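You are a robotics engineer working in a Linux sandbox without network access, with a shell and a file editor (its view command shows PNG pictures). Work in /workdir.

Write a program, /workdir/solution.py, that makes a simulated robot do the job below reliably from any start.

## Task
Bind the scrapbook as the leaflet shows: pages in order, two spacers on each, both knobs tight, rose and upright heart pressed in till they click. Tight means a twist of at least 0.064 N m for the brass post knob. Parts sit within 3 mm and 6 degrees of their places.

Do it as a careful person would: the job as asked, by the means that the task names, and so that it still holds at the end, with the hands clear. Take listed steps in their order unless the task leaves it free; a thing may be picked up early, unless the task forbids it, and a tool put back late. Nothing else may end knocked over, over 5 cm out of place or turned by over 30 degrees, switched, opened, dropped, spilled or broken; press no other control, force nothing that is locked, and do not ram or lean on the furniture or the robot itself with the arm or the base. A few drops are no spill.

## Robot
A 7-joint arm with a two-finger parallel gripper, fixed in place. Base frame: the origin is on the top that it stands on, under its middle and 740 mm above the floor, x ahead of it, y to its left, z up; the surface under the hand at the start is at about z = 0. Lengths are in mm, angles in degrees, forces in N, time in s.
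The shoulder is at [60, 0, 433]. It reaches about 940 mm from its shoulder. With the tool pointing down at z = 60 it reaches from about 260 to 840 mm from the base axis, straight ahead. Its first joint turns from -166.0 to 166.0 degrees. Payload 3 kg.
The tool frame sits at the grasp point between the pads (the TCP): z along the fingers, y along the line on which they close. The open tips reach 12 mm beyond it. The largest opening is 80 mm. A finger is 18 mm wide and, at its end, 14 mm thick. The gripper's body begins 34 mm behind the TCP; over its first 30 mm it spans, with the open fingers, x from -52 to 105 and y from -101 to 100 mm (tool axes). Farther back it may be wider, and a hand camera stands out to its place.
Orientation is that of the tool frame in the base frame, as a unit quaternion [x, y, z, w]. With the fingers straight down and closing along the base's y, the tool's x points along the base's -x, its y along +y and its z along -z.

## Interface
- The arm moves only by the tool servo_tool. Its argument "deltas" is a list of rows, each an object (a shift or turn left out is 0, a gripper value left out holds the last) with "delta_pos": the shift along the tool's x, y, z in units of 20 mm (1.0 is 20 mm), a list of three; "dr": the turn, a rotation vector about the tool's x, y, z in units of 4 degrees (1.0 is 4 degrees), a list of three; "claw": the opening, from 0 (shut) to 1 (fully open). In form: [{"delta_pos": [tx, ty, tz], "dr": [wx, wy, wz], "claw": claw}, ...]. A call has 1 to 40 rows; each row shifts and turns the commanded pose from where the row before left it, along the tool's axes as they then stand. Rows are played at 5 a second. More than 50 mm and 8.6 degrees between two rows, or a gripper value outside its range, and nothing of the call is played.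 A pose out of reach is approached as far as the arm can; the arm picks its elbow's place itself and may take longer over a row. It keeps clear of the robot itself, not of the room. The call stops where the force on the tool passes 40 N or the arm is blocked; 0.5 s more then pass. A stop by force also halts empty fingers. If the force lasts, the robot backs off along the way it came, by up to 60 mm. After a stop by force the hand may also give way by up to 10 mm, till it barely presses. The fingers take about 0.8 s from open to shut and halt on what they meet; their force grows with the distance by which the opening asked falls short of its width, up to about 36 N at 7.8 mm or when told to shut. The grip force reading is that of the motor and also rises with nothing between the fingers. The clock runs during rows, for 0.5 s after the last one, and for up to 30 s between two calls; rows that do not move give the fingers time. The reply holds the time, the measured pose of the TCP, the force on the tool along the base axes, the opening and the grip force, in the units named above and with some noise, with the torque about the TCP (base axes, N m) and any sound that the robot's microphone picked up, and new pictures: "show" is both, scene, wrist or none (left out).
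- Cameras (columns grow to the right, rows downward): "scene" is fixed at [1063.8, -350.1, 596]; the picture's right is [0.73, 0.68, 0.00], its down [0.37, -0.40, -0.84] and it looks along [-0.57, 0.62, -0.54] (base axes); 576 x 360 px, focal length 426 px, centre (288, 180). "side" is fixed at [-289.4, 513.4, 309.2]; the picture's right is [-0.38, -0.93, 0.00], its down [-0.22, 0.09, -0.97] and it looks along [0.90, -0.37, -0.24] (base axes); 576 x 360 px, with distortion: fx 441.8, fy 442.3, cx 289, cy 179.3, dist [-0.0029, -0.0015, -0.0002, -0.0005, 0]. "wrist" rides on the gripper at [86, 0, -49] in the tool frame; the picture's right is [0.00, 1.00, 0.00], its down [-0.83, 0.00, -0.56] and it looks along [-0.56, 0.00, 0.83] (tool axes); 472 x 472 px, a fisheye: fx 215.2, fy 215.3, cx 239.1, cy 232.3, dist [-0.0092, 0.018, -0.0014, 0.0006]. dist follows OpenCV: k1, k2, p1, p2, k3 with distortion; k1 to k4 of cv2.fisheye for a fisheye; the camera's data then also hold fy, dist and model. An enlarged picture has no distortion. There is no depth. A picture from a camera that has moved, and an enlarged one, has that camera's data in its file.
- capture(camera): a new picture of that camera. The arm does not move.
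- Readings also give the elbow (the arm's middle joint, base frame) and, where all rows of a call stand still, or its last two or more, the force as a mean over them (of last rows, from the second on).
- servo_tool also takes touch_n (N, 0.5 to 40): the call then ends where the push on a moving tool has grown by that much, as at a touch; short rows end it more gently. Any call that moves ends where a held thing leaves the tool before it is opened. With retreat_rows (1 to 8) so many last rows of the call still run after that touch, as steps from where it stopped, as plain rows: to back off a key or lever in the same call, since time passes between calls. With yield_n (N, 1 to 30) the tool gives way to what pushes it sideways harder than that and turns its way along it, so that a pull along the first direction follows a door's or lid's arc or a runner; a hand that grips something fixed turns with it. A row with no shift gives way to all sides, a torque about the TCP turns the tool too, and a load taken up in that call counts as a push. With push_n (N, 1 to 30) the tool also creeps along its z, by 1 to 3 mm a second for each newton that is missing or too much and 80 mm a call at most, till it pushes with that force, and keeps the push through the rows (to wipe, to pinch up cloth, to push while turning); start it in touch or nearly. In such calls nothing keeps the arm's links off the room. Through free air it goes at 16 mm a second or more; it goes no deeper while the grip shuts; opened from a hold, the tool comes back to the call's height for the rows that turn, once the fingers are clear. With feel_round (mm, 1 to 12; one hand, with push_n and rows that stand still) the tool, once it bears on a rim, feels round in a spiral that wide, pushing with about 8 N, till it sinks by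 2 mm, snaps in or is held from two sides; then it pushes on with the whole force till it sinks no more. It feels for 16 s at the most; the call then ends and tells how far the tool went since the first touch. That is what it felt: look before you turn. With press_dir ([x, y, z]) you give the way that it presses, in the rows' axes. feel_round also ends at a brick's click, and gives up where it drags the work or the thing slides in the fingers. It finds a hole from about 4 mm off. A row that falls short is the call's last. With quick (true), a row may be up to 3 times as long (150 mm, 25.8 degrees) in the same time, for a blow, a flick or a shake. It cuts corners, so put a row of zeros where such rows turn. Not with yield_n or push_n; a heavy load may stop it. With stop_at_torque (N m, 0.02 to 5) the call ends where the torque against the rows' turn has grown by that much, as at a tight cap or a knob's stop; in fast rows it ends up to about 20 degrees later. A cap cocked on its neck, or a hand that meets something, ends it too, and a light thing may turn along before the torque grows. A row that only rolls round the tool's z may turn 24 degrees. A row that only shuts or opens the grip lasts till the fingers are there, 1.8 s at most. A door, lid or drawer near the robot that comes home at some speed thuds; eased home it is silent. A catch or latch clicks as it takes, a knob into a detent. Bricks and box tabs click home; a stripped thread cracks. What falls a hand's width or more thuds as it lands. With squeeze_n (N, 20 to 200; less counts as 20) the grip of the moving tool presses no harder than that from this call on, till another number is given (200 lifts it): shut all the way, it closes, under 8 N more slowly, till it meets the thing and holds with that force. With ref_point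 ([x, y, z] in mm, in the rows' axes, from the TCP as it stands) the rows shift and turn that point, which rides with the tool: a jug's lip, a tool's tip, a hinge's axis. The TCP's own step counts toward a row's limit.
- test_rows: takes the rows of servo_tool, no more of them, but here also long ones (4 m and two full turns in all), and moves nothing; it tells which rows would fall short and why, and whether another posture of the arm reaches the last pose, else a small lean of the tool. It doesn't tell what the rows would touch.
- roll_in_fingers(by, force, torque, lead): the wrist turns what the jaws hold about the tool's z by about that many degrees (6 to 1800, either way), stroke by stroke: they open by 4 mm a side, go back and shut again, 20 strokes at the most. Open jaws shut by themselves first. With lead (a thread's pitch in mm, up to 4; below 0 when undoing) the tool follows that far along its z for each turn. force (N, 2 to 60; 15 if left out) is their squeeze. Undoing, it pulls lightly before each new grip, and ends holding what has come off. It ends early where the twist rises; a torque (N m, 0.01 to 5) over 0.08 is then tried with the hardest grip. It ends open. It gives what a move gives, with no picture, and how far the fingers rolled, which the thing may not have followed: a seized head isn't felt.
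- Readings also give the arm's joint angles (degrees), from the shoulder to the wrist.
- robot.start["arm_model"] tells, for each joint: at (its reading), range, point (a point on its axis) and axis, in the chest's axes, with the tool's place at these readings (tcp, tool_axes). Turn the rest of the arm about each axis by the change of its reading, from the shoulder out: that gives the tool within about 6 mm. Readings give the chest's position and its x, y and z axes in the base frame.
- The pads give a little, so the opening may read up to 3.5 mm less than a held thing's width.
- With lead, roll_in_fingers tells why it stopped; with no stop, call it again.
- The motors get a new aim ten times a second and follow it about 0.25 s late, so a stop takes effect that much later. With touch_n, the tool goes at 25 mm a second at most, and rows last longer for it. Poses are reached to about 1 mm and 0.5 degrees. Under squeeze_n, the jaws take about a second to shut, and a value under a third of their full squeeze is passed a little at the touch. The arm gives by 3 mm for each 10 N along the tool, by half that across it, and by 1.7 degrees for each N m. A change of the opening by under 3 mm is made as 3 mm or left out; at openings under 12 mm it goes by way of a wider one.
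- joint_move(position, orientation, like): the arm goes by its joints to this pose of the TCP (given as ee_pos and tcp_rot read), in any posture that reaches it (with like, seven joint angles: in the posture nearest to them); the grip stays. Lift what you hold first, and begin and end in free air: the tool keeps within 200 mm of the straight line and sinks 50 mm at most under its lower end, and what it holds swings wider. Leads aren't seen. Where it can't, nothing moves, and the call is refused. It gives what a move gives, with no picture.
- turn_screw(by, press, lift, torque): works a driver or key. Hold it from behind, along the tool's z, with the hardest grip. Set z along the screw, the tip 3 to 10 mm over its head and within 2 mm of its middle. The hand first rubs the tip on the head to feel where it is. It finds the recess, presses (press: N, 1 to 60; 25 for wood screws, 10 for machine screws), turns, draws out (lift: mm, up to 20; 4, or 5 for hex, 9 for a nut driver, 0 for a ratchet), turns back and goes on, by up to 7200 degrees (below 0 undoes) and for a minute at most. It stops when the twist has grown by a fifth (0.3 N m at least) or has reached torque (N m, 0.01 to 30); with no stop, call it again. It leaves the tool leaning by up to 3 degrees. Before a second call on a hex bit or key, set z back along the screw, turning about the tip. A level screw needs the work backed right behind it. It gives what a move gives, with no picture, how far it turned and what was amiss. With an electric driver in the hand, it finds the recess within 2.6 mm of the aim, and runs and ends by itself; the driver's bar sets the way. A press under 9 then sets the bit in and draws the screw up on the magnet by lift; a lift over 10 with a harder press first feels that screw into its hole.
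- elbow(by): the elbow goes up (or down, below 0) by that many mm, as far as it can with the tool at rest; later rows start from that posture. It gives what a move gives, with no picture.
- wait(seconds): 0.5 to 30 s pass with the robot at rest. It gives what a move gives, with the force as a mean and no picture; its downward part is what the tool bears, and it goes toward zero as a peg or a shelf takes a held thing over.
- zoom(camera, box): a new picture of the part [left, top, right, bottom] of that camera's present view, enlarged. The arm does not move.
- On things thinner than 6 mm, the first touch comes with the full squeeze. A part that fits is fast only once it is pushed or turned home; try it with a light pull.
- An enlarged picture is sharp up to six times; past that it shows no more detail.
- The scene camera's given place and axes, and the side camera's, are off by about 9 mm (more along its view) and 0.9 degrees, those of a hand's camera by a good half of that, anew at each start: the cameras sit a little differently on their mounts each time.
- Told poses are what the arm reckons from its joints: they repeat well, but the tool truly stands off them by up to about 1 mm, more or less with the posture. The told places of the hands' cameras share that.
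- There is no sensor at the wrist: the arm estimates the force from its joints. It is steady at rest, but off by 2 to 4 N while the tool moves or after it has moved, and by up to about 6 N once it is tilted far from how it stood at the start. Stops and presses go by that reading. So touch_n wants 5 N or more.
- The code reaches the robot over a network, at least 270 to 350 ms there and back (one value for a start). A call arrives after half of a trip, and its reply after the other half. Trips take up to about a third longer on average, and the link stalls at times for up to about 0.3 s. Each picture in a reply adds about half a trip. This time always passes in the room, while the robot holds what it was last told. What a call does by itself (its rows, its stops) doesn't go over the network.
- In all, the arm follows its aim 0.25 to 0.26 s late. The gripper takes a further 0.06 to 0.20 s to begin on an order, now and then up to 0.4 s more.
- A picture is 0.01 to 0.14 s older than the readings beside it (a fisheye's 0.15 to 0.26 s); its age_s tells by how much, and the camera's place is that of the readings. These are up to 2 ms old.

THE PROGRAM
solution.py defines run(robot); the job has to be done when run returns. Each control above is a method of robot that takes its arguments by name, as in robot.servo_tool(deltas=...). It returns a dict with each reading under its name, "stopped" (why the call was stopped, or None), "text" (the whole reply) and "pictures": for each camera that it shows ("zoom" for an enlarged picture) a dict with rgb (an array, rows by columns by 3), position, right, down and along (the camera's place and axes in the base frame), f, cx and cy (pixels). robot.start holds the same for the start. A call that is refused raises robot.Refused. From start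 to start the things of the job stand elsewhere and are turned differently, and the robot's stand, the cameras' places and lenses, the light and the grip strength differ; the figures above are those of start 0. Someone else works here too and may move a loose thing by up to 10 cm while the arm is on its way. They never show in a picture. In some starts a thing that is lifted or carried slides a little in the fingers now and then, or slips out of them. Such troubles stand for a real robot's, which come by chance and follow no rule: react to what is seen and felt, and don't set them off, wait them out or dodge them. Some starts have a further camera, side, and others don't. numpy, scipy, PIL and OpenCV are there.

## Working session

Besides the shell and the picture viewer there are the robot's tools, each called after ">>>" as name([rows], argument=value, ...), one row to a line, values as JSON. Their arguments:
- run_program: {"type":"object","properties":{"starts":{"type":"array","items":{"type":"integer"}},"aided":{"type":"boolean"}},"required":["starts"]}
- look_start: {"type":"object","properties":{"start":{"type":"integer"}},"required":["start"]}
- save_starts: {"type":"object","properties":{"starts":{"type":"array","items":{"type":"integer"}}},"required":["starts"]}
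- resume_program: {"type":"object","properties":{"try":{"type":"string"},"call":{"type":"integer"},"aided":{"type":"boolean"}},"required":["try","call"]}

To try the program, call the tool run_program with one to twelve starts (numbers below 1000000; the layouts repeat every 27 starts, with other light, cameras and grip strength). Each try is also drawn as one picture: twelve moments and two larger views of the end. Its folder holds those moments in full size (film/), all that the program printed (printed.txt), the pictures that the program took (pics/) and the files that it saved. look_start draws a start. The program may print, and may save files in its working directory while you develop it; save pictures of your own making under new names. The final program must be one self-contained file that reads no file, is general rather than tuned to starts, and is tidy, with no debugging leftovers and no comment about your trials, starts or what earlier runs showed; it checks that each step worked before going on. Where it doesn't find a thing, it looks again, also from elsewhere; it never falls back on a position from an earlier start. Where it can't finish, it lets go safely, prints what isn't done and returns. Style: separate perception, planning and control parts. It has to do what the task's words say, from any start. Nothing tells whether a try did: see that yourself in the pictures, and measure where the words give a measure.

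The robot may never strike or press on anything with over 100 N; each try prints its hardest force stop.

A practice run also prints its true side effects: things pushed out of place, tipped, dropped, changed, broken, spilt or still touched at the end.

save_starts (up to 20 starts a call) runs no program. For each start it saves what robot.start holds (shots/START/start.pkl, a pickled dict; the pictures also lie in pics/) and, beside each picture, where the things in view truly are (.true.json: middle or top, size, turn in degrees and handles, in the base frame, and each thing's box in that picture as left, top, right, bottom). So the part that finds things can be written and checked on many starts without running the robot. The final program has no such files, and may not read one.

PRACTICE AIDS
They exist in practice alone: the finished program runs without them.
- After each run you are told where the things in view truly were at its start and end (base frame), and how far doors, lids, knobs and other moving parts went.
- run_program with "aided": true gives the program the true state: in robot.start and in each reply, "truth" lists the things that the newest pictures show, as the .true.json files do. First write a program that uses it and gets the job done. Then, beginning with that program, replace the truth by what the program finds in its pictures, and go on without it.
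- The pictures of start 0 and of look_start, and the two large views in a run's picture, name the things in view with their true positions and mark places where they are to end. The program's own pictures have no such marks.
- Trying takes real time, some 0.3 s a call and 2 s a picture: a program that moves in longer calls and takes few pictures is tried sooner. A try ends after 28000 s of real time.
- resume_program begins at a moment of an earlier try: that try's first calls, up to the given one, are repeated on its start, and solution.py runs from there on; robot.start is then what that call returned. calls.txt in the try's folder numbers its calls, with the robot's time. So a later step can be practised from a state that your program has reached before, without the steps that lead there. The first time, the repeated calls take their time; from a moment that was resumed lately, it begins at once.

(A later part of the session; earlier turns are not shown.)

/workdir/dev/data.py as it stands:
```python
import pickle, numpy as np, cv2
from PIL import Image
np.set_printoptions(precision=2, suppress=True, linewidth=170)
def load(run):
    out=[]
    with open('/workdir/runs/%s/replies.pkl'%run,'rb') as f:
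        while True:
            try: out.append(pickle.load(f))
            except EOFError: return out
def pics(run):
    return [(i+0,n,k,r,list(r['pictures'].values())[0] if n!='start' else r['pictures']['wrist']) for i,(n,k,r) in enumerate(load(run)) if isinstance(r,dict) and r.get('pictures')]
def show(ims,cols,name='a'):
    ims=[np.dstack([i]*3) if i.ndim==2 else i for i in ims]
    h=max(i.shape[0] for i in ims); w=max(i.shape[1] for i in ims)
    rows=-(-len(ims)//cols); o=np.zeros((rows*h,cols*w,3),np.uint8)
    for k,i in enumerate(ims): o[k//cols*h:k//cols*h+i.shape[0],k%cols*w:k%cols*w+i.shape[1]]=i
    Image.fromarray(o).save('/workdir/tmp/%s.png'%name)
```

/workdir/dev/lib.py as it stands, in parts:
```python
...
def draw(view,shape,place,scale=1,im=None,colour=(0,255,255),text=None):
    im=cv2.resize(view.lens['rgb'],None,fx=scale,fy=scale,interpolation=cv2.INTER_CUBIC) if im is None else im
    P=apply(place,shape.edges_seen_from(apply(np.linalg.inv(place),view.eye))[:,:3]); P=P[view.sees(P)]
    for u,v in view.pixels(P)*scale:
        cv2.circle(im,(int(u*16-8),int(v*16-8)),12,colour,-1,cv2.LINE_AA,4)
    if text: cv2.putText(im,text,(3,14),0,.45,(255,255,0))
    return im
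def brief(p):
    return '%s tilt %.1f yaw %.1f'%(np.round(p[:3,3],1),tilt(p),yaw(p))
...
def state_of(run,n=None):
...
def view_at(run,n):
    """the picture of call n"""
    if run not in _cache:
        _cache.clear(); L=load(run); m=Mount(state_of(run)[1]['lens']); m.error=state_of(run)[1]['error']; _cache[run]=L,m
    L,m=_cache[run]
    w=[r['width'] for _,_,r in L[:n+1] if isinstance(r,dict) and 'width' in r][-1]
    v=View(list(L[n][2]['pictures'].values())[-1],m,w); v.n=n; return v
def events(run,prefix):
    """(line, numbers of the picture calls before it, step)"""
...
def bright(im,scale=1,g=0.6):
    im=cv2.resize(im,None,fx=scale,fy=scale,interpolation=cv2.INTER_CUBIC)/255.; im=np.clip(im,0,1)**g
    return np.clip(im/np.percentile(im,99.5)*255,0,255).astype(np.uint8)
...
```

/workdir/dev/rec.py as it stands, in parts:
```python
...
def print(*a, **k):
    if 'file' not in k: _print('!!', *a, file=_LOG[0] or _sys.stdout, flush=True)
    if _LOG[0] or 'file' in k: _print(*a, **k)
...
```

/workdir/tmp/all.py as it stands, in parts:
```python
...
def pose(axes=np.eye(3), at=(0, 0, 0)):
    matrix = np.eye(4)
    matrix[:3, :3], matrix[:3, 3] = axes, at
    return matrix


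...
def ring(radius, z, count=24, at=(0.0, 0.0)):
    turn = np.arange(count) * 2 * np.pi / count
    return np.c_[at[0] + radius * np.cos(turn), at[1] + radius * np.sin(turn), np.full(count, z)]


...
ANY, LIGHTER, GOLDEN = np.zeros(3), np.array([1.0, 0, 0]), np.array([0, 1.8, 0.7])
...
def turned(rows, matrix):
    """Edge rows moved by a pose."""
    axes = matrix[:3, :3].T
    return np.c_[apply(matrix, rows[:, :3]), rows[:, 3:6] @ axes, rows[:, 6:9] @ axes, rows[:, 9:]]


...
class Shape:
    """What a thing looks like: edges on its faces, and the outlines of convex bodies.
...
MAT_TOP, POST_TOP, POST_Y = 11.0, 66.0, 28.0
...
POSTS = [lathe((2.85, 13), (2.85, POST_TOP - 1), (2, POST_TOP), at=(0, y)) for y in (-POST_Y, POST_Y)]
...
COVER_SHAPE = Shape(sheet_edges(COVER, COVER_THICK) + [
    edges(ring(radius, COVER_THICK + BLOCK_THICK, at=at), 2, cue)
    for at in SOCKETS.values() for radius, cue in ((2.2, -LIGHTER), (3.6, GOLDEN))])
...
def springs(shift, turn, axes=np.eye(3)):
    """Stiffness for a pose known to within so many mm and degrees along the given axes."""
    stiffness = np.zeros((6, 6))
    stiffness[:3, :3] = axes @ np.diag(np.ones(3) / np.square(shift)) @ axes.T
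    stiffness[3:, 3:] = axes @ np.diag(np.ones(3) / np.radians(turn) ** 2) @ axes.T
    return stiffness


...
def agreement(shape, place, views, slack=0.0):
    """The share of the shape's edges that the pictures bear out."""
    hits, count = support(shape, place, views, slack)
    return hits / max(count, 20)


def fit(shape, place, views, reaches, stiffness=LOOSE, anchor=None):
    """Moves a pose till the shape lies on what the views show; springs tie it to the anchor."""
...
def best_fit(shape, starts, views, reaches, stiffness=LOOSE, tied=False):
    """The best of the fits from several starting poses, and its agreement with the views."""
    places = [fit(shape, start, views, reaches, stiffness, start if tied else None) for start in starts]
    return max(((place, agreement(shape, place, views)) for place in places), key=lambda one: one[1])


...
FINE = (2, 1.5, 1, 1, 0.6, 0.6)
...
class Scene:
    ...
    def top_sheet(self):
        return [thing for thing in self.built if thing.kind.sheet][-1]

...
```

```bash
cd /workdir; grep -n "^!!\|STAGED\|========\|sight_stack\|choose_pick" runs/030_start139/log.txt | tail -48 | cut -c1-220; grep -h "sight_stack" runs/0[2-3]*/log.txt | cut -c1-80 | wc -l
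```

```text
1294:STAGED DROP spacer [1.6, -29.1, 138.1] t0.2 y75.0
1298:!! lower spacer on the blue page: staged drop
1331:< sight_stack [-0.7, -0.2, 0.2] t0.4 y0.6 
1352:< choose_pick cost 0.7 w16 part at [0.0, -0.0, 9.2] z-axis [0.0, -0.0] grasp [579.3, 178.2, 78.7] h118 p-0 tw99 drop [520.2, 166.5, 70.1] h121 p0 tw101 
1383:> do ======== front cover (call 1043)
1392:< choose_pick cost 2.1 w46 part at [0.0, 60.0, 17.2] z-axis [-0.0, -0.0] grasp [580.6, 321.1, 28.1] h-90 p-0 tw238 drop [579.9, 195.3, 82.1] h-89 p0 tw250 
1409:STAGED DROP front cover [2.9, 30.9, 76.7] t0.2 y-0.1
1413:!! front cover: staged drop
1470:< choose_pick cost 4.5 w46 part at [0.97, 60.0, 18.44] z-axis [-7.0, -0.0] grasp [583.1, 281.1, 52.7] h-89 p25 tw235 drop [579.9, 194.0, 83.3] h-89 p-7 tw253 
1506:> do ======== upper knob (call 1142)
1516:< choose_pick cost 2.0 w22 part at [0.0, -0.0, 6.0] z-axis [0.0, -0.0] grasp [697.0, 155.2, 25.5] h-2 p-0 tw344 drop [519.5, 222.5, 82.9] h-14 p0 tw320 
1531:STAGED DROP knob [89.1, 1.7, 84.5] t0.8 y51.2
1535:!! upper knob: staged drop
1600:< sight_stack [-2.2, -0.2, 2.2] t1.8 y0.0 
1609:!! upper knob: the fingers met something on their way to the back cover
1683:< sight_stack [-1.8, -0.3, 1.8] t1.8 y0.3 
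1689:!! upper knob: the fingers met something on their way to the back cover
1754:< sight_stack [-2.0, -0.2, 2.0] t1.8 y-0.3 
1760:!! upper knob: the fingers met something on their way to the back cover
1834:< sight_stack [-2.1, -0.1, 1.9] t1.8 y-0.4 
1841:!! upper knob: the fingers met something on their way to the back cover
1906:< sight_stack [0.0, -0.3, -0.0] t0.3 y0.2 
1930:< choose_pick cost 1.6 w22 part at [0.0, -0.0, 6.0] z-axis [0.0, -0.0] grasp [697.1, 209.9, 25.9] h-3 p0 tw339 drop [519.5, 222.5, 82.9] h-14 p0 tw320 
1965:> do ======== lower knob (call 1377)
1974:< choose_pick cost 39.5 w22 part at [0.85, -0.0, 11.31] z-axis [25.0, -0.0] grasp [659.8, 213.9, 30.1] h6 p-25 tw348 drop [351.6, 300.1, 33.9] h-29 p55 tw261 (3.1s)
1988:STAGED DROP knob [-78.1, 103.3, 84.7] t121.5 y-111.9
1992:!! lower knob: staged drop
2054:< sight_stack [1.4, 1.1, -0.3] t0.3 y-1.8 
2076:< choose_pick cost 1.6 w22 part at [-0.48, -0.0, 6.06] z-axis [-14.0, -0.0] grasp [492.3, 290.2, 27.0] h121 p-5 tw86 drop [339.9, 325.4, 25.5] h149 p-14 tw93 (3.0s)
2103:< choose_pick cost 0.2 w22 part at [0.0, -0.0, 6.0] z-axis [0.0, -0.0] grasp [384.7, 171.5, 26.9] h119 p10 tw97 drop [520.8, 167.7, 82.9] h164 p0 tw144 
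2133:< choose_pick cost 0.2 w22 part at [0.0, -0.0, 6.0] z-axis [0.0, -0.0] grasp [341.4, 325.1, 27.0] h145 p8 tw100 drop [520.8, 167.7, 82.9] h164 p0 tw144 
2161:< choose_pick cost 0.3 w22 part at [0.0, -0.0, 6.0] z-axis [0.0, -0.0] grasp [383.3, 302.4, 26.9] h140 p9 tw101 drop [520.8, 167.7, 82.9] h164 p0 tw144 
2192:< choose_pick cost 0.1 w22 part at [0.0, -0.0, 6.0] z-axis [0.0, -0.0] grasp [319.2, 324.9, 26.8] h-176 p9 tw135 drop [520.8, 167.7, 82.9] h164 p0 tw144 
2218:< choose_pick cost 35.2 w22 part at [1.03, -0.0, 9.71] z-axis [31.0, -0.0] grasp [292.0, 325.8, 27.4] h164 p-31 tw94 drop [342.9, 210.6, 36.4] h119 p57 tw110 (2.8s)
2245:< choose_pick cost 8.0 w22 part at [1.8, -0.0, 7.12] z-axis [64.0, -0.0] grasp [317.2, 241.8, 29.3] h112 p-26 tw56 drop [365.2, 276.3, 27.2] h119 p40 tw96 
2272:< choose_pick cost 0.3 w22 part at [0.0, -0.0, 6.0] z-axis [0.0, -0.0] grasp [277.0, 324.2, 25.5] h153 p0 tw97 drop [520.8, 167.7, 82.9] h164 p0 tw144 
2301:> do ======== heart (call 1631)
2318:< choose_pick cost 5.8 w24 part at [-9.77, 0.0, 10.9] z-axis [31.0, 0.0] grasp [685.7, 309.4, 26.7] h-77 p-11 tw260 drop [580.8, 218.7, 92.1] h90 p31 tw78 
2332:STAGED DROP heart [94.4, 45.4, 83.6] t11.7 y54.8
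2336:!! heart: staged drop
2407:< choose_pick MAKESHIFT cost 4.5 w25 part at [0.5, 2.22, 8.4] z-axis [-16.7, -30.3] grasp [598.0, 278.1, 25.8] h-110 p12 tw220 drop [383.6, 214.3, 26.6] h-86 p-32 tw257 (3.4s)
2441:< choose_pick cost 2.7 w24 part at [2.91, -0.0, 11.9] z-axis [-14.0, -0.0] grasp [380.2, 204.6, 27.2] h134 p27 tw114 drop [580.9, 216.2, 90.9] h-90 p-14 tw252 
2495:> do ======== rose (call 1769)
2512:< choose_pick cost 0.4 w33 part at [0.0, -0.0, 10.0] z-axis [0.0, -0.0] grasp [696.4, 274.2, 35.4] h-106 p0 tw231 drop [581.4, 183.7, 89.2] h-105 p0 tw236 
2526:STAGED DROP rose [107.1, 26.5, 83.2] t1.9 y-0.7
2530:!! rose: staged drop
2598:< choose_pick cost 3.6 w33 part at [-5.04, -0.0, 9.86] z-axis [46.0, -0.0] grasp [662.3, 240.1, 30.2] h-139 p17 tw200 drop [580.7, 17.8, 18.6] h179 p46 tw178 
2647:!! The scrapbook is bound.
88
```

```bash
cd /workdir; grep "sight_stack" runs/0[2-3]*/log.txt | sed 's/runs.//; s/.log.txt:< sight_stack//' | cut -c1-70 | paste - - | column -t -s$'\t'; sed -n 1590,1611p runs/030_start139/log.txt | cut -c1-260;  sed -n 2046,2056p runs/030_start139/log.txt | cut -c1-200
```

```text
< recognise knob [634.7, 206.0, 79.8] t90.0 y-44.1 (2.5s)
< is_there False knob [634.7, 206.0, 79.8] t90.0 y-44.1 [0.12, 0.18, 0.21] 
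< recognise knob [641.8, 207.9, 76.0] t180.0 y-89.4 (2.4s)
< is_there False knob [641.8, 207.9, 76.0] t180.0 y-89.4 [0.16, 0.34, 0.13] 
  #1185 w2690 test_rows deltas=4 every row is in reach
  #1186 w2691 go deltas=5 t1900.8 ; [629.6, 182.5, 203.1] ; F[-2.1, 0.9, 0.1] ; mean force: [-1.86, 0.85, 0.23] ; w80.1 ; q[16.8, 27.6, 1.0, 117.0, -0.3, 35.2, 27.1]
  #1187 w2693 capture  taken
  #1188 w2693 test_rows deltas=4 every row is in reach
  #1189 w2695 go deltas=5 t1903.5 ; [556.3, 195.1, 167.6] ; F[-1.0, -0.7, 0.8] ; mean force: [-1.19, -0.48, 0.47] ; w80.1 ; q[20.1, 24.5, 1.2, 130.1, -1.1, 25.4, 31.5]
  #1190 w2696 zoom box=[131, 117, 352, 338] 1.73 times; it has an f, cx and cy of its own
< sight_stack [-2.2, -0.2, 2.2] t1.8 y0.0 
  #1191 w2697 test_rows deltas=14 every row is in reach
  #1192 w2700 go deltas=15 t1908.7 ; [519.3, 222.6, 115.4] ; F[-2.4, 0.3, 0.4] ; mean force: [-2.51, 0.43, 0.42] ; w24.0 ; q[3.8, 32.4, 18.4, 130.6, -25.6, 22.0, -46.7]
  #1193 w2701 go deltas=4 touch_n=8 t1911.2 ; [519.9, 223.1, 87.6] ; F[-2.2, 0.5, 1.2] ; mean force: [-2.12, 0.55, 1.14] ; w24.0 ; q[6.1, 36.6, 15.7, 128.7, -27.7, 19.5, -45.1]
  #1194 w2702 go deltas=2 touch_n=8 t1912.4 ; [520.8, 222.5, 88.6] ; F[-2.9, 1.5, 0.2] ; w24.0 ; q[5.8, 36.5, 15.9, 128.7, -27.7, 19.6, -45.7]
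  #1195 w2703 go deltas=2 touch_n=8 t1913.6 ; [519.8, 222.1, 88.4] ; F[-2.6, 1.2, 0.0] ; w24.0 ; q[5.8, 36.5, 15.8, 128.8, -27.8, 19.5, -45.6]
  #1196 w2704 go deltas=2 touch_n=8 t1914.8 ; [520.5, 223.1, 88.5] ; F[-2.6, 1.4, 0.1] ; w24.0 ; q[5.2, 36.7, 16.4, 128.6, -27.1, 19.7, -45.9]
  #1197 w2704 go deltas=2 touch_n=8 t1916.0 ; [519.6, 222.4, 88.2] ; F[-2.8, 1.7, 0.0] ; w24.0 ; q[5.8, 36.5, 15.9, 128.8, -27.8, 19.5, -45.6]
  #1198 w2708 go deltas=6 touch_n=8 t1917.7 ; [520.3, 221.9, 83.3] ; F[-2.7, 1.5, 1.2] ; w24.0 ; q[6.2, 37.3, 15.4, 128.4, -28.1, 19.1, -45.3] ; stopped in row 5: the force on the tool changed by as much as was asked; the commanded pose now lies on the row's l
!! upper knob: the fingers met something on their way to the back cover
> recover 
  #1199 w2712 go deltas=5 t1919.5 ; [519.1, 222.3, 113.0] ; F[-1.7, 1.3, -1.3] ; w24.0 ; q[3.9, 32.7, 18.3, 130.5, -26.0, 21.8, -46.9]
< recognise knob [643.3, 208.2, 75.9] t180.0 y-88.3 (4.1s)
< is_there False knob [643.3, 208.2, 75.9] t180.0 y-88.3 [0.19, 0.36, 0.02] 
  #1427 w4067 test_rows deltas=4 every row is in reach
  #1428 w4069 go deltas=5 t2574.8 ; [630.2, 182.4, 203.3] ; F[-2.2, -0.1, 0.4] ; mean force: [-2.08, -0.17, 0.53] ; w79.8 ; q[20.9, 27.8, -3.2, 116.6, 2.7, 35.8, 25.1]
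  #1429 w4070 capture  taken
  #1430 w4070 test_rows deltas=4 every row is in reach
  #1431 w4071 go deltas=5 t2577.4 ; [556.5, 194.4, 168.3] ; F[-1.3, 1.2, 0.0] ; mean force: [-1.49, 1.25, -0.05] ; w79.8 ; q[24.0, 24.4, -2.4, 130.1, 2.5, 25.6, 28.8]
  #1432 w4072 zoom box=[132, 116, 353, 337] 1.72 times; it has an f, cx and cy of its own
< sight_stack [1.4, 1.1, -0.3] t0.3 y-1.8 
  #1433 w4074 test_rows deltas=3 every row is in reach
  #1434 w4075 go deltas=4 t2580.4 ; [528.5, 165.8, 127.1] ; F[-0.7, 2.4, 1.9] ; mean force: [-0.83, 2.14, 1.79] ; w79.8 ; q[23.7, 27.1, -3.4, 135.8, 5.4, 17.3, 24.7]bash: column: command not found
```

```bash
cd /workdir; cat > dev/u52.py <<'E'
from lib import *
run='030_start139'
ev=events(run,'< sight_stack')
ims=[]
for line,ns,step in ev:
    if 'knob' not in step: continue
    S,d=state_of(run,ns[-1])
    V=[view_at(run,n) for n in ns[-2:]]
    print(line,ns[-2:],step)
    if len(ims)<4 or 'lower' in step:
      for v in V:
        im=draw(v,COVER_SHAPE,S.top_sheet.place,1,bright(v.lens['rgb'],1,0.8))
        im=draw(v,Shape([],POSTS,GOLDEN,1.5),S.book,1,im,(255,0,255))
        ims.append(im)
show(ims,3)
E
cd dev; python u52.py
```

```text
< sight_stack [-2.2, -0.2, 2.2] t1.8 y0.0 [1187, 1190] upper knob
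< sight_stack [-1.8, -0.3, 1.8] t1.8 y0.3 [1229, 1232] upper knob
< sight_stack [-2.0, -0.2, 2.0] t1.8 y-0.3 [1259, 1262] upper knob
< sight_stack [-2.1, -0.1, 1.9] t1.8 y-0.4 [1298, 1301] upper knob
< sight_stack [0.0, -0.3, -0.0] t0.3 y0.2 [1329, 1332] upper knob
< sight_stack [1.4, 1.1, -0.3] t0.3 y-1.8 [1429, 1432] lower knob
```

View /workdir/tmp/a.png

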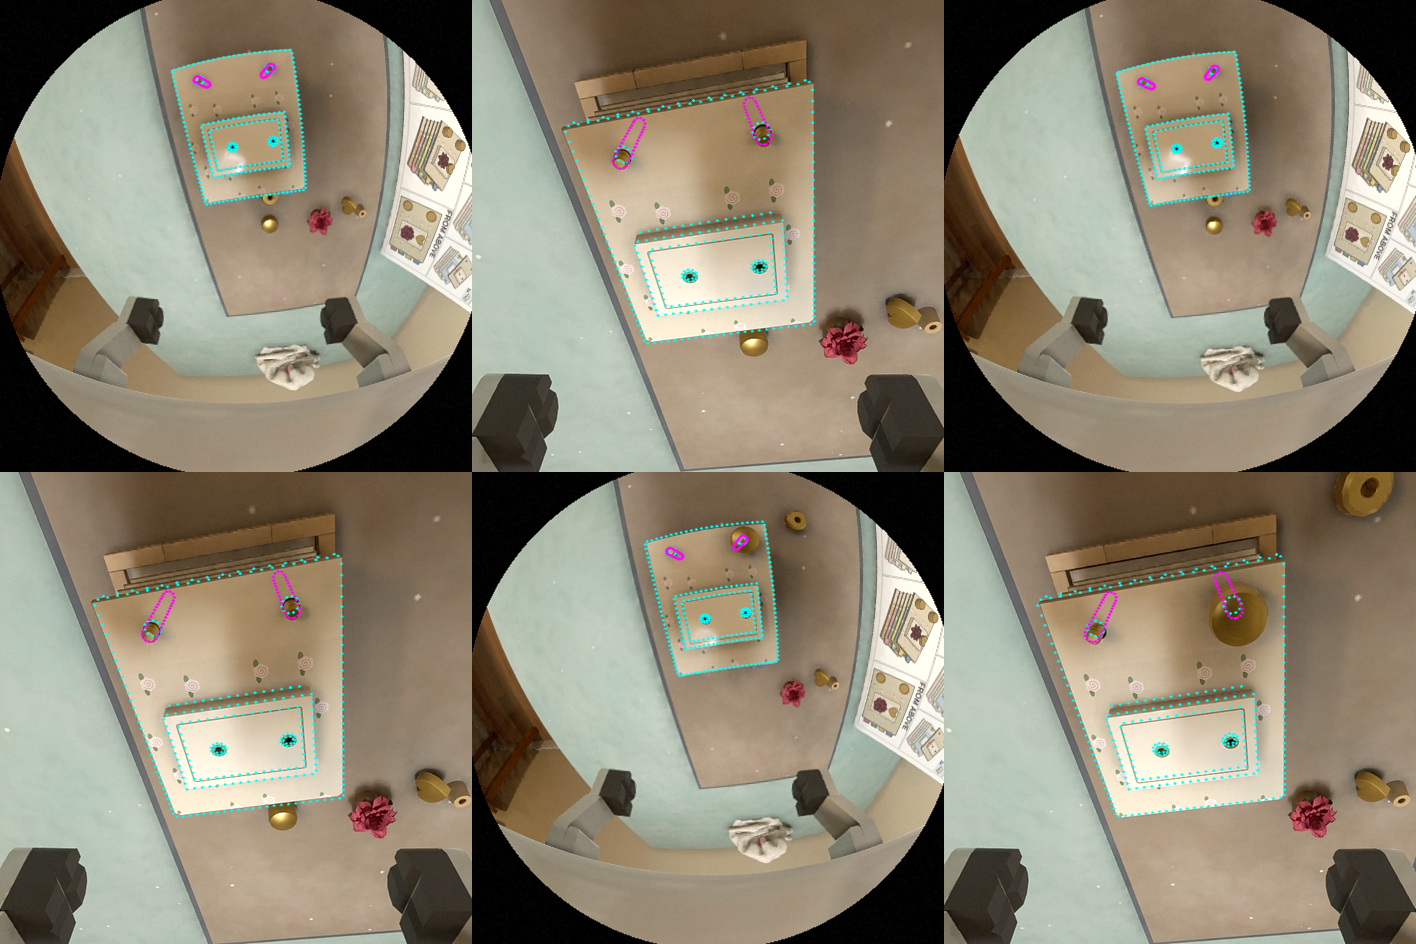

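```bash
cd /workdir; grep "sight_stack" runs/0[2-3]*/log.txt | sed 's/runs.//; s/.log.txt:< sight_stack//' | cut -c1-62 | paste - - - 
```

```text
024_start40 [-0.5, 0.3, -0.1] t0.3 y-0.5 	024_start40 [0.7, 1.1, 0.4] t0.6 y-0.8 	024_start40 [-0.7, -0.3, -0.1] t0.3 y0.4 
025_start20 [0.3, 0.5, -0.2] t0.5 y0.4 	025_start21 [0.6, 0.1, 0.6] t0.3 y-0.3 	025_start21 [-0.7, -1.0, 0.1] t0.6 y-0.1 
025_start22 [0.8, -0.6, -0.1] t0.6 y0.1 	026_start24 [-0.4, -0.3, -0.5] t0.3 y0.7 	028_start136 [0.4, 0.2, -0.2] t0.1 y-0.3 
028_start154 [-0.1, 0.0, -0.9] t0.1 y0.0 	028_start154 [-0.1, -0.1, -0.4] t0.3 y-0.1 	028_start154 [-0.1, -0.3, -0.4] t0.3 y0.1 
028_start154 [-0.3, -0.2, 0.5] t0.4 y-0.2 	028_start154 [-0.1, -0.2, 0.5] t0.4 y-0.2 	028_start154 [-0.3, 0.0, 0.1] t0.3 y-0.2 
028_start154 [-0.6, 0.4, 0.0] t0.2 y-0.3 	028_start154 [-0.2, -0.1, 0.7] t0.4 y-0.2 	028_start154 [-0.2, -0.1, 0.5] t0.4 y-0.0 
028_start154 [-0.2, 0.2, 0.5] t0.4 y-0.0 	028_start154 [-0.2, -0.0, 0.5] t0.5 y0.1 	028_start154 [0.0, -0.3, 0.4] t0.4 y0.0 (1.1s)
028_start154 [0.0, -0.0, 0.3] t0.4 y0.0 	028_start154 [-0.1, 0.3, 0.1] t0.2 y0.0 	028_start154 [0.0, 0.1, 0.1] t0.4 y0.0 
028_start154 [0.1, -0.1, 0.5] t0.4 y0.1 	028_start154 [-0.1, 0.1, 0.6] t0.4 y-0.0 	028_start160 [0.1, -0.0, -0.2] t0.2 y-0.2 
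028_start160 [0.0, 0.1, -0.4] t0.2 y-0.1 	028_start160 [0.1, 0.3, -0.9] t0.2 y-0.4 	028_start160 [-0.1, -0.3, -0.5] t0.2 y0.3 
028_start160 [-0.1, -0.0, -0.3] t0.1 y0.6 	028_start160 [-0.3, 0.0, -0.6] t0.2 y0.2 	028_start160 [-0.0, -0.1, -0.4] t0.0 y0.5 
028_start160 [-0.6, -0.2, -0.7] t0.2 y0.5 	028_start160 [0.4, 0.4, -0.9] t0.2 y-0.3 	028_start160 [-0.3, -0.2, -0.6] t0.2 y-0.0 
028_start160 [0.1, -0.1, -1.2] t0.3 y0.0 	028_start160 [-0.4, 0.1, -0.9] t0.3 y0.1 	028_start160 [0.5, -0.1, -0.7] t0.1 y-0.5 
028_start160 [-0.4, -0.1, -0.8] t0.2 y0.6 	028_start160 [-0.1, -0.0, -0.3] t0.1 y0.1 	028_start161 [0.3, -0.6, -0.1] t0.3 y0.4 
028_start161 [0.4, -0.1, 0.0] t0.3 y-0.1 	028_start161 [-0.0, -0.7, 0.3] t0.3 y-0.1 	028_start161 [0.6, 0.8, 0.2] t0.2 y-0.3 
030_start139 [-0.6, -0.2, -0.2] t0.3 y0.0 	030_start139 [0.4, -0.2, -0.1] t0.2 y-0.0 	030_start139 None 
030_start139 [-0.1, -0.5, -0.4] t0.2 y-0.1 	030_start139 [0.3, -0.3, 0.1] t0.1 y-0.0 	030_start139 [-0.7, -0.2, 0.2] t0.4 y0.6 
030_start139 [-2.2, -0.2, 2.2] t1.8 y0.0 	030_start139 [-1.8, -0.3, 1.8] t1.8 y0.3 	030_start139 [-2.0, -0.2, 2.0] t1.8 y-0.3 
030_start139 [-2.1, -0.1, 1.9] t1.8 y-0.4 	030_start139 [0.0, -0.3, -0.0] t0.3 y0.2 	030_start139 [1.4, 1.1, -0.3] t0.3 y-1.8 
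030_start140 [-0.4, 0.3, -0.4] t0.3 y0.0 	030_start140 [-0.2, 0.0, 0.2] t0.1 y0.0 	030_start140 [-0.1, -0.0, 0.2] t0.2 y-0.0 
030_start140 [-0.8, -0.0, -0.2] t0.1 y0.0 	030_start140 [-0.3, -0.3, 0.4] t0.5 y-0.2 	030_start140 [0.1, -0.5, 0.4] t0.4 y0.2 
030_start140 [0.1, -0.3, 0.4] t0.4 y0.1 	030_start140 [0.2, -0.4, 0.2] t0.4 y0.2 	030_start140 [0.1, -0.6, 0.4] t0.4 y0.1 
030_start140 [-0.1, 2.0, 0.3] t0.3 y-0.2 	030_start142 [-0.4, 0.3, -0.1] t0.3 y-0.1 	030_start142 [0.1, 0.2, -0.4] t0.5 y0.0 
030_start142 [-0.3, -0.8, 0.3] t0.4 y0.1 	030_start142 [-0.1, -0.2, 0.1] t0.2 y0.0 	030_start142 [0.5, 0.2, -0.1] t0.2 y-0.5 
030_start142 [-0.2, -0.1, 0.3] t0.3 y0.0 	030_start142 [0.4, 0.8, 0.2] t0.2 y-0.2 	030_start142 [0.1, -0.1, 0.2] t0.3 y-0.3 
030_start142 [0.1, -0.0, 0.3] t0.2 y-0.3 	030_start142 [0.2, -0.1, 0.5] t0.3 y-0.3 	030_start142 [0.2, 0.1, 0.3] t0.3 y-0.6 
030_start142 [0.1, -0.0, 0.3] t0.2 y-0.2 	030_start142 [0.1, 0.0, 0.3] t0.3 y-0.1 	030_start142 [-0.2, -0.2, 0.3] t0.2 y-0.1 
030_start142 [0.4, -0.0, 0.3] t0.4 y-0.3 	030_start181 [-0.0, 0.4, 0.6] t0.2 y-0.1 	030_start181 [-0.0, -0.2, -0.2] t0.2 y-0.1 
030_start181 [-0.4, -0.5, -0.2] t0.1 y0.2 	030_start181 [-0.3, -0.1, -0.2] t0.1 y0.1 	030_start181 [0.0, 0.1, -0.2] t0.2 y-0.1 
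030_start181 [-0.3, 0.1, -0.1] t0.1 y-0.3 		
```

```bash
cd /workdir; grep "sight_stack" runs/0[01]*/log.txt runs/02[0-3]*/log.txt | sed 's/runs.//; s/.log.txt:< sight_stack//' | cut -c1-62 | paste - - - ; ls dev | tr '\n' ' '; grep -l sight_stack dev/*.py; sed -n 1,139p src/d_fit.py
```

```text
ba.py base.py build.sh data.py e1.py e2.py e3.py e4.py e5.py e6.py ed.py geo.py lib.py m1.py m2.py m3.py m4.py m5.py m6.py m7.py m8.py p1.py p2.py p3.py p4.py p5.py p6.py p7.py p8.py p9.py r1.py r10.py r11.py r12.py r13.py r14.py r2.py r3.py r4.py r5.py r6.py r7.py r8.py r9.py rec.py s1.py s2.py s3.py s4.py s5.py s6.py s7.py s8.py s9.py t1.py t2.py t3.py u1.py u10.py u11.py u12.py u13.py u14.py u15.py u16.py u17.py u2.py u20.py u21.py u21b.py u22.py u23.py u24.py u25.py u26.py u27.py u28.py u3.py u30.py u31.py u32.py u33.py u34.py u35.py u36.py u37.py u38.py u39.py u4.py u40.py u5.py u50.py u51.py u52.py u6.py u7.py u8.py u9.py v.sh x1.py x2.py x3.py x4.py x5.py x6.py x7.py x8.py x9.py dev/rec.py
dev/u2.py
dev/u30.py
dev/u52.py


FAINT_EDGE = 0.07


def find_edges(shape, place, view, reach):
    """Searches the picture across each of the shape's edges, up to reach mm to either side.

    Gives the edge points, the direction searched, how far off the edge was found, and how
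    distinct it is (0 to 1).
    """
    rows = turned(shape.edges_seen_from(apply(np.linalg.inv(place), view.eye)), place)
    rows = rows[view.sees(rows[:, :3])]
    if not len(rows):
        return np.zeros((0, 8))
    points, cues = rows[:, :3], rows[:, 9:]
    across = unit(np.cross(rows[:, 3:6], view.eye - points))
    pixel = view.pixel_size(place[:3, 3])
    spacing = max(0.6 * pixel, reach / 9)
    count = max(3, int(round(reach / spacing)))
    offsets = np.arange(-count - 3, count + 4) * spacing
    blur = 0.75 * 2 ** max(0, int(round(np.log2(spacing / pixel))))
    profile = view.tones_at(points[:, None] + offsets[:, None] * across[:, None], blur)
    drop = profile[:, :-4] - profile[:, 4:]
    strength = np.where(cues.any(1)[:, None], np.maximum(np.sum(drop * cues[:, None], -1), 0),
                        np.linalg.norm(drop * [1.0, 1.5, 1.5], axis=-1))
    before, here, after = strength[:, :-2], strength[:, 1:-1], strength[:, 2:]
    offsets = offsets[3:-3]
    distinct = here ** 2 / (here ** 2 + FAINT_EDGE ** 2) * ((here >= before) & (here > after))
    best = np.argmax(distinct * here ** 0.3 * np.exp(-(offsets / offsets[-1]) ** 2), axis=1)
    before, here, after, distinct = (a[np.arange(len(best)), best]
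                                     for a in (before, here, after, distinct))
    between = np.clip((after - before) / (2 * (2 * here - before - after) + 1e-9), -0.5, 0.5)
    return np.c_[points, across, offsets[best] + between * spacing, distinct]


def find_petal_tips(shape, place, view, reach):
    """Like find_edges, for the rose: compares how far out its petals reach in every direction."""
    tips = apply(place, shape.bodies[0])
    middle = tips.mean(0)
    axes = turn_between(UP, unit(view.eye - middle))

    def flat(rays):
        local = rays @ axes
        return local[:, :2] / -local[:, 2:] * np.linalg.norm(view.eye - middle)

    ways = ring(1, 0, 48)
    expected = flat(tips - view.eye) @ ways[:, :2].T
    seen = flat(view.rays(view.red_outline)) @ ways[:, :2].T
    seen = seen[(seen - expected.max(0)).max(1) < 3 + 2 * reach]
    offsets = seen.max(0, initial=-99) - expected.max(0)
    outermost = tips[expected.argmax(0)]
    found = np.c_[outermost, ways @ axes.T, offsets, np.abs(offsets) < 2 * reach]
    return found[view.sees(outermost)]


def moved(place, twist):
    """A pose after a small shift (mm) and a turn (rad) about its own origin."""
    return pose(cv2.Rodrigues(twist[3:])[0] @ place[:3, :3], place[:3, 3] + twist[:3])


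def twist_between(a, b):
    return np.r_[b[:3, 3] - a[:3, 3], cv2.Rodrigues(b[:3, :3] @ a[:3, :3].T)[0][:, 0]]


def slopes(found, about):
    """How the edge offsets change with a twist about a point."""
    return np.c_[found[:, 3:6], np.cross(found[:, :3] - about, found[:, 3:6])]


def solve(slope, offsets, weights, scale, stiffness, pull):
    """Robust least squares, with springs that pull the unknowns towards given values."""
    step = np.zeros(slope.shape[1])
    for _ in range(4):
        weight = weights / (1 + ((offsets - slope @ step) / scale) ** 2) / (0.3 + scale) ** 2
        step = np.linalg.solve(slope.T @ (slope * weight[:, None]) + stiffness,
                               slope.T @ (weight * offsets) + stiffness @ pull)
    return step


def springs(shift, turn, axes=np.eye(3)):
    """Stiffness for a pose known to within so many mm and degrees along the given axes."""
    stiffness = np.zeros((6, 6))
    stiffness[:3, :3] = axes @ np.diag(np.ones(3) / np.square(shift)) @ axes.T
    stiffness[3:, 3:] = axes @ np.diag(np.ones(3) / np.radians(turn) ** 2) @ axes.T
    return stiffness


LOOSE = springs(6, 20)


def evidence(shape, place, view, reach):
    return (find_petal_tips if shape is ROSE_SHAPE else find_edges)(shape, place, view, reach)


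def support(shape, place, views, slack=0.0):
    """How many of the shape's edge points the pictures bear out, and how many are in view."""
    hits, count = 0.0, 0
    for view in views:
        near = max(slack, shape.slack, 1.3 * view.pixel_size(place[:3, 3]))
        found = evidence(shape, place, view, 2 * near)
        hits, count = hits + np.sum(found[:, 7] * np.exp(-(found[:, 6] / near) ** 2)), count + len(found)
    return float(hits), count


def agreement(shape, place, views, slack=0.0):
    """The share of the shape's edges that the pictures bear out."""
    hits, count = support(shape, place, views, slack)
    return hits / max(count, 20)


def fit(shape, place, views, reaches, stiffness=LOOSE, anchor=None):
    """Moves a pose till the shape lies on what the views show; springs tie it to the anchor."""
    for reach in reaches if views else ():
        found = np.vstack([evidence(shape, place, view, reach) for view in views])
        pull = np.zeros(6) if anchor is None else twist_between(place, anchor)
        place = moved(place, solve(slopes(found, place[:3, 3]), found[:, 6], found[:, 7],
                                   reach / 3, stiffness, pull))
    return place


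def calibrate(mount, shape, place, views, reaches):
    """Finds the camera's error on its mount together with the pose of a thing that lies level."""
    level = level_pose(place[:3, 3], yaw(place))
    stiffness = np.zeros((12, 12))
    stiffness[:6, :6], stiffness[6:, 6:] = springs((30, 30, 0.1), (0.03, 0.03, 10)), springs(8, 1)
    for reach in reaches:
        rows, slope = [], []
        for view in views:
            found = find_edges(shape, place, view, reach)
            by_camera = -slopes(found, view.eye) @ np.kron(np.eye(2), view.camera[:3, :3])
            rows.append(found)
            slope.append(np.c_[slopes(found, place[:3, 3]), by_camera])
        found = np.vstack(rows)
        pull = np.r_[twist_between(place, level), twist_between(mount.error, np.eye(4))]
        step = solve(np.vstack(slope), found[:, 6], found[:, 7], reach / 3, stiffness, pull)
        place = moved(place, step[:6])
        mount.error = mount.error @ moved(np.eye(4), step[6:])
    return place
```

```bash
cd /workdir; cat dev/u2.py; echo ------; cat dev/u30.py
```

```text
import sys; sys.path.insert(0,'dev')
from lib import *
run='019_start7'; S,d=state_of(run)
V=[view_at(run,n) for n in (189,192,195)]
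for W in (V[:2],V[1:],V):
    p=S.sight_stack(W); print(None if p is None else brief(np.linalg.inv(S.book)@p))
ims=[draw(v,BACK_SHAPE,p,1,draw(v,POSTS_SHAPE,p,1,bright(v.lens['rgb']))) for v in V]
show(ims,3)
for run in ('018_start2','018_start3','018_start9'):
  for l,P,st in events(run,'< sight_cover')[:1]:
    S,d=state_of(run,P[-1]); W=[view_at(run,n) for n in P[-2:]]
    p=S.sight_stack(W); print(run,st,None if p is None else brief(np.linalg.inv(S.book)@p))
  for l,P,st in events(run,'< find_on_seat'):
    if 'spacer' in st or 'page' not in st: continue
    S,d=state_of(run,P[-1]); W=[view_at(run,n) for n in P[-1:]]; S.built.append(Thing(KINDS[st],S.book@[s for s in leaflet_steps() if s.name==st][0].seat))
    p=S.sight_stack(W); print(run,st,None if p is None else brief(np.linalg.inv(S.book)@p))
------
from lib import *
run='028_start160'
E=events(run,'< find_fallen_sheet')
print(E[0][1],E[1][1])
E2=events(run,'< sight_stack')
ims=[bright(view_at(run,n).lens['rgb'],1) for n in E[0][1][-2:]+E2[0][1][-2:]+E[1][1][-2:]]
print([i.shape for i in ims])
show([cv2.resize(i,(480,480)) for i in ims],3)
```

```bash
cd /workdir; cat dev/ed.py; cat > dev/u53.py <<'E'
from lib import *
def hyp(self,views):
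    top = self.top_sheet
    marks = turned(top.kind.shape.marks, np.linalg.inv(self.book) @ top.place)
    lowest = min(marks[:, 2].max() + 2, POST_TOP - 7)
    posts = [np.maximum(post, (-99, -99, lowest)) for post in POSTS]
    shape=Shape([marks], posts, GOLDEN, 1.5)
    starts = [self.book] + [self.book @ pose(at=point) for point in ring(7, 4, 8)]
    place, score = best_fit(shape, starts, views, (8, 6, 4, 3, *FINE))
    lev,ls=best_fit(shape,[self.book],views,(3,*FINE),springs((3,3,0.2),(0.1,0.1,3)),True)
    ps=Shape([], posts, GOLDEN, 1.5)
    out=[]
    for p,s in((place,score),(lev,ls)):
        p = fit(ps, p, views, FINE, springs((1, 1, 0.1), (0.1, 0.1, 1)), p)
        out.append('%-38s %.2f %.2f'%(brief(np.linalg.inv(self.book)@p),s,agreement(ps,p,views)))
    return ' | '.join(out)
run='019_start7'; S,d=state_of(run)
V=[view_at(run,n) for n in (189,192,195)]
for W in (V[:2],V[1:]): print(run,hyp(S,W))
for run in ('030_start139','030_start140','025_start21','024_start40','028_start161'):
  for l,P,st in events(run,'< sight_stack'):
    S,d=state_of(run,P[-1]); W=[view_at(run,n) for n in P[-2:]]
    print(run,'%-12s'%S.top_sheet.kind.name,hyp(S,W))
E
cd dev; python u53.py
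```

```text
def sub(name, old, new, count=1):
    import glob
    path=glob.glob('/workdir/src/%s_*.py'%name)[0] if len(name)==1 else name
    s=open(path).read(); assert old in s, (path, old); open(path,'w').write(s.replace(old,new,count))
def between(name, first, last, new):
    import glob
    path=glob.glob('/workdir/src/%s_*.py'%name)[0] if len(name)==1 else name
    s=open(path).read(); a=s.index(first); b=s.index(last,a+1) if last else len(s); open(path,'w').write(s[:a]+new+s[b:])
019_start7 [-4.3 -4.1  6.8] tilt 0.2 yaw 0.0      0.82 0.74 | [-0.9 -0.3  0. ] tilt 0.0 yaw 0.1      0.23 0.10
019_start7 [-4.2 -4.2  7. ] tilt 0.1 yaw -0.4     0.80 0.72 | [ 0.8 -3.2  0.2] tilt 0.1 yaw 0.1      0.24 0.27
030_start139 pink page    [-0.6 -0.2 -0.2] tilt 0.3 yaw 0.0      0.72 0.76 | [-0.4 -0.3 -0.2] tilt 0.1 yaw 0.0      0.72 0.77
030_start139 green page   [ 0.4 -0.2 -0.1] tilt 0.2 yaw -0.0     0.79 0.75 | [ 0.5 -0.2 -0.2] tilt 0.1 yaw -0.0     0.79 0.76
030_start139 green page   [ 0.2 -0.7  0.2] tilt 0.3 yaw 0.5      0.67 0.34 | [ 0.4 -0.6 -0. ] tilt 0.0 yaw 0.7      0.67 0.33
030_start139 yellow page  [-0.1 -0.5 -0.4] tilt 0.2 yaw -0.1     0.79 0.74 | [-0.1 -0.3 -0.3] tilt 0.1 yaw -0.0     0.79 0.76
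030_start139 yellow page  [ 0.3 -0.3  0.1] tilt 0.1 yaw -0.0     0.80 0.77 | [ 0.3 -0.2  0. ] tilt 0.0 yaw -0.1     0.80 0.77
030_start139 blue page    [-0.7 -0.2  0.2] tilt 0.4 yaw 0.6      0.80 0.83 | [-0.4 -0.1 -0. ] tilt 0.1 yaw 0.6      0.80 0.82
030_start139 front cover  [-2.2 -0.2  2.2] tilt 1.8 yaw 0.0      0.78 0.80 | [-0.2 -0.4  0.1] tilt 0.1 yaw -0.1     0.68 0.84
030_start139 front cover  [-1.8 -0.3  1.8] tilt 1.8 yaw 0.3      0.82 0.78 | [-0.1 -0.3  0.1] tilt 0.1 yaw -0.0     0.71 0.87
030_start139 front cover  [-2.  -0.2  2. ] tilt 1.8 yaw -0.3     0.83 0.83 | [ 0.1 -0.   0.1] tilt 0.2 yaw -0.1     0.72 0.86
030_start139 front cover  [-2.1 -0.1  1.9] tilt 1.8 yaw -0.4     0.81 0.80 | [ 0.1 -0.2  0. ] tilt 0.2 yaw 0.1      0.71 0.84
030_start139 front cover  [ 0.  -0.3 -0. ] tilt 0.3 yaw 0.2      0.80 0.82 | [ 0.2 -0.2 -0.2] tilt 0.1 yaw 0.2      0.80 0.81
030_start139 front cover  [ 1.4  1.1 -0.3] tilt 0.3 yaw -1.8     0.78 0.51 | [ 1.2  1.2 -0.4] tilt 0.2 yaw -1.2     0.77 0.49
030_start140 back cover   [-0.4  0.3 -0.4] tilt 0.3 yaw 0.0      0.77 0.71 | [-0.3  0.1 -0.1] tilt 0.0 yaw -0.1     0.77 0.73
030_start140 green page   [-0.2  0.   0.2] tilt 0.1 yaw 0.0      0.82 0.75 | [-0.2  0.1  0.1] tilt 0.0 yaw -0.0     0.82 0.74
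030_start140 green page   [-0.1 -0.   0.2] tilt 0.2 yaw -0.0     0.80 0.70 | [-0.   0.2  0. ] tilt 0.0 yaw 0.0      0.79 0.71
030_start140 green page   [-0.8 -0.  -0.2] tilt 0.1 yaw 0.0      0.80 0.76 | [-0.8 -0.1 -0.1] tilt 0.0 yaw 0.1      0.80 0.76
030_start140 blue page    [-0.3 -0.3  0.4] tilt 0.5 yaw -0.2     0.80 0.88 | [0.1 0.  0.1] tilt 0.1 yaw -0.1        0.79 0.89
030_start140 blue page    [ 0.1 -0.5  0.4] tilt 0.4 yaw 0.2      0.82 0.81 | [ 0.2 -0.   0.1] tilt 0.1 yaw 0.1      0.81 0.81
030_start140 blue page    [ 0.1 -0.3  0.4] tilt 0.4 yaw 0.1      0.82 0.80 | [0.1 0.1 0.1] tilt 0.1 yaw 0.0         0.81 0.81
030_start140 blue page    [ 0.2 -0.4  0.2] tilt 0.4 yaw 0.2      0.82 0.81 | [ 0.3 -0.   0. ] tilt 0.1 yaw 0.1      0.81 0.82
030_start140 blue page    [ 0.1 -0.6  0.4] tilt 0.4 yaw 0.1      0.82 0.83 | [ 0.1 -0.2  0.2] tilt 0.1 yaw -0.0     0.81 0.84
030_start140 front cover  [-0.1  2.   0.3] tilt 0.3 yaw -0.2     0.76 0.36 | [0.2 1.9 0. ] tilt 0.1 yaw -0.1        0.76 0.36
025_start21 blue page    [0.6 0.1 0.6] tilt 0.3 yaw -0.3        0.85 0.89 | [ 0.5 -0.1  0.3] tilt 0.0 yaw 0.0      0.84 0.88
025_start21 front cover  [-0.7 -1.   0.1] tilt 0.6 yaw -0.1     0.72 0.40 | [-0.6 -0.5 -0.2] tilt 0.1 yaw 0.1      0.71 0.40
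024_start40 green page   [-0.5  0.3 -0.1] tilt 0.3 yaw -0.5     0.76 0.80 | [-0.8  0.4  0. ] tilt 0.1 yaw -0.5     0.76 0.80
024_start40 blue page    [0.7 1.1 0.4] tilt 0.6 yaw -0.8        0.83 0.86 | [0.4 0.6 0.3] tilt 0.1 yaw -0.7        0.83 0.87
024_start40 front cover  [-0.7 -0.3 -0.1] tilt 0.3 yaw 0.4      0.82 0.75 | [-0.2 -0.8 -0.1] tilt 0.1 yaw 0.8      0.82 0.79
028_start161 yellow page  [ 0.3 -0.6 -0.1] tilt 0.3 yaw 0.4      0.69 0.71 | [ 0.1 -0.8  0.1] tilt 0.1 yaw 0.4      0.69 0.71
028_start161 yellow page  [ 0.7 -0.6  0. ] tilt 0.3 yaw 0.3      0.72 0.73 | [ 0.5 -0.9  0.1] tilt 0.1 yaw 0.3      0.72 0.73
028_start161 blue page    [-0.  -0.7  0.3] tilt 0.3 yaw -0.1     0.77 0.81 | [-0.1 -0.3  0.1] tilt 0.1 yaw -0.2     0.77 0.81
028_start161 blue page    [0.6 0.1 0.2] tilt 0.2 yaw -0.5        0.83 0.82 | [0.5 0.3 0.1] tilt 0.0 yaw -0.5        0.83 0.83
```

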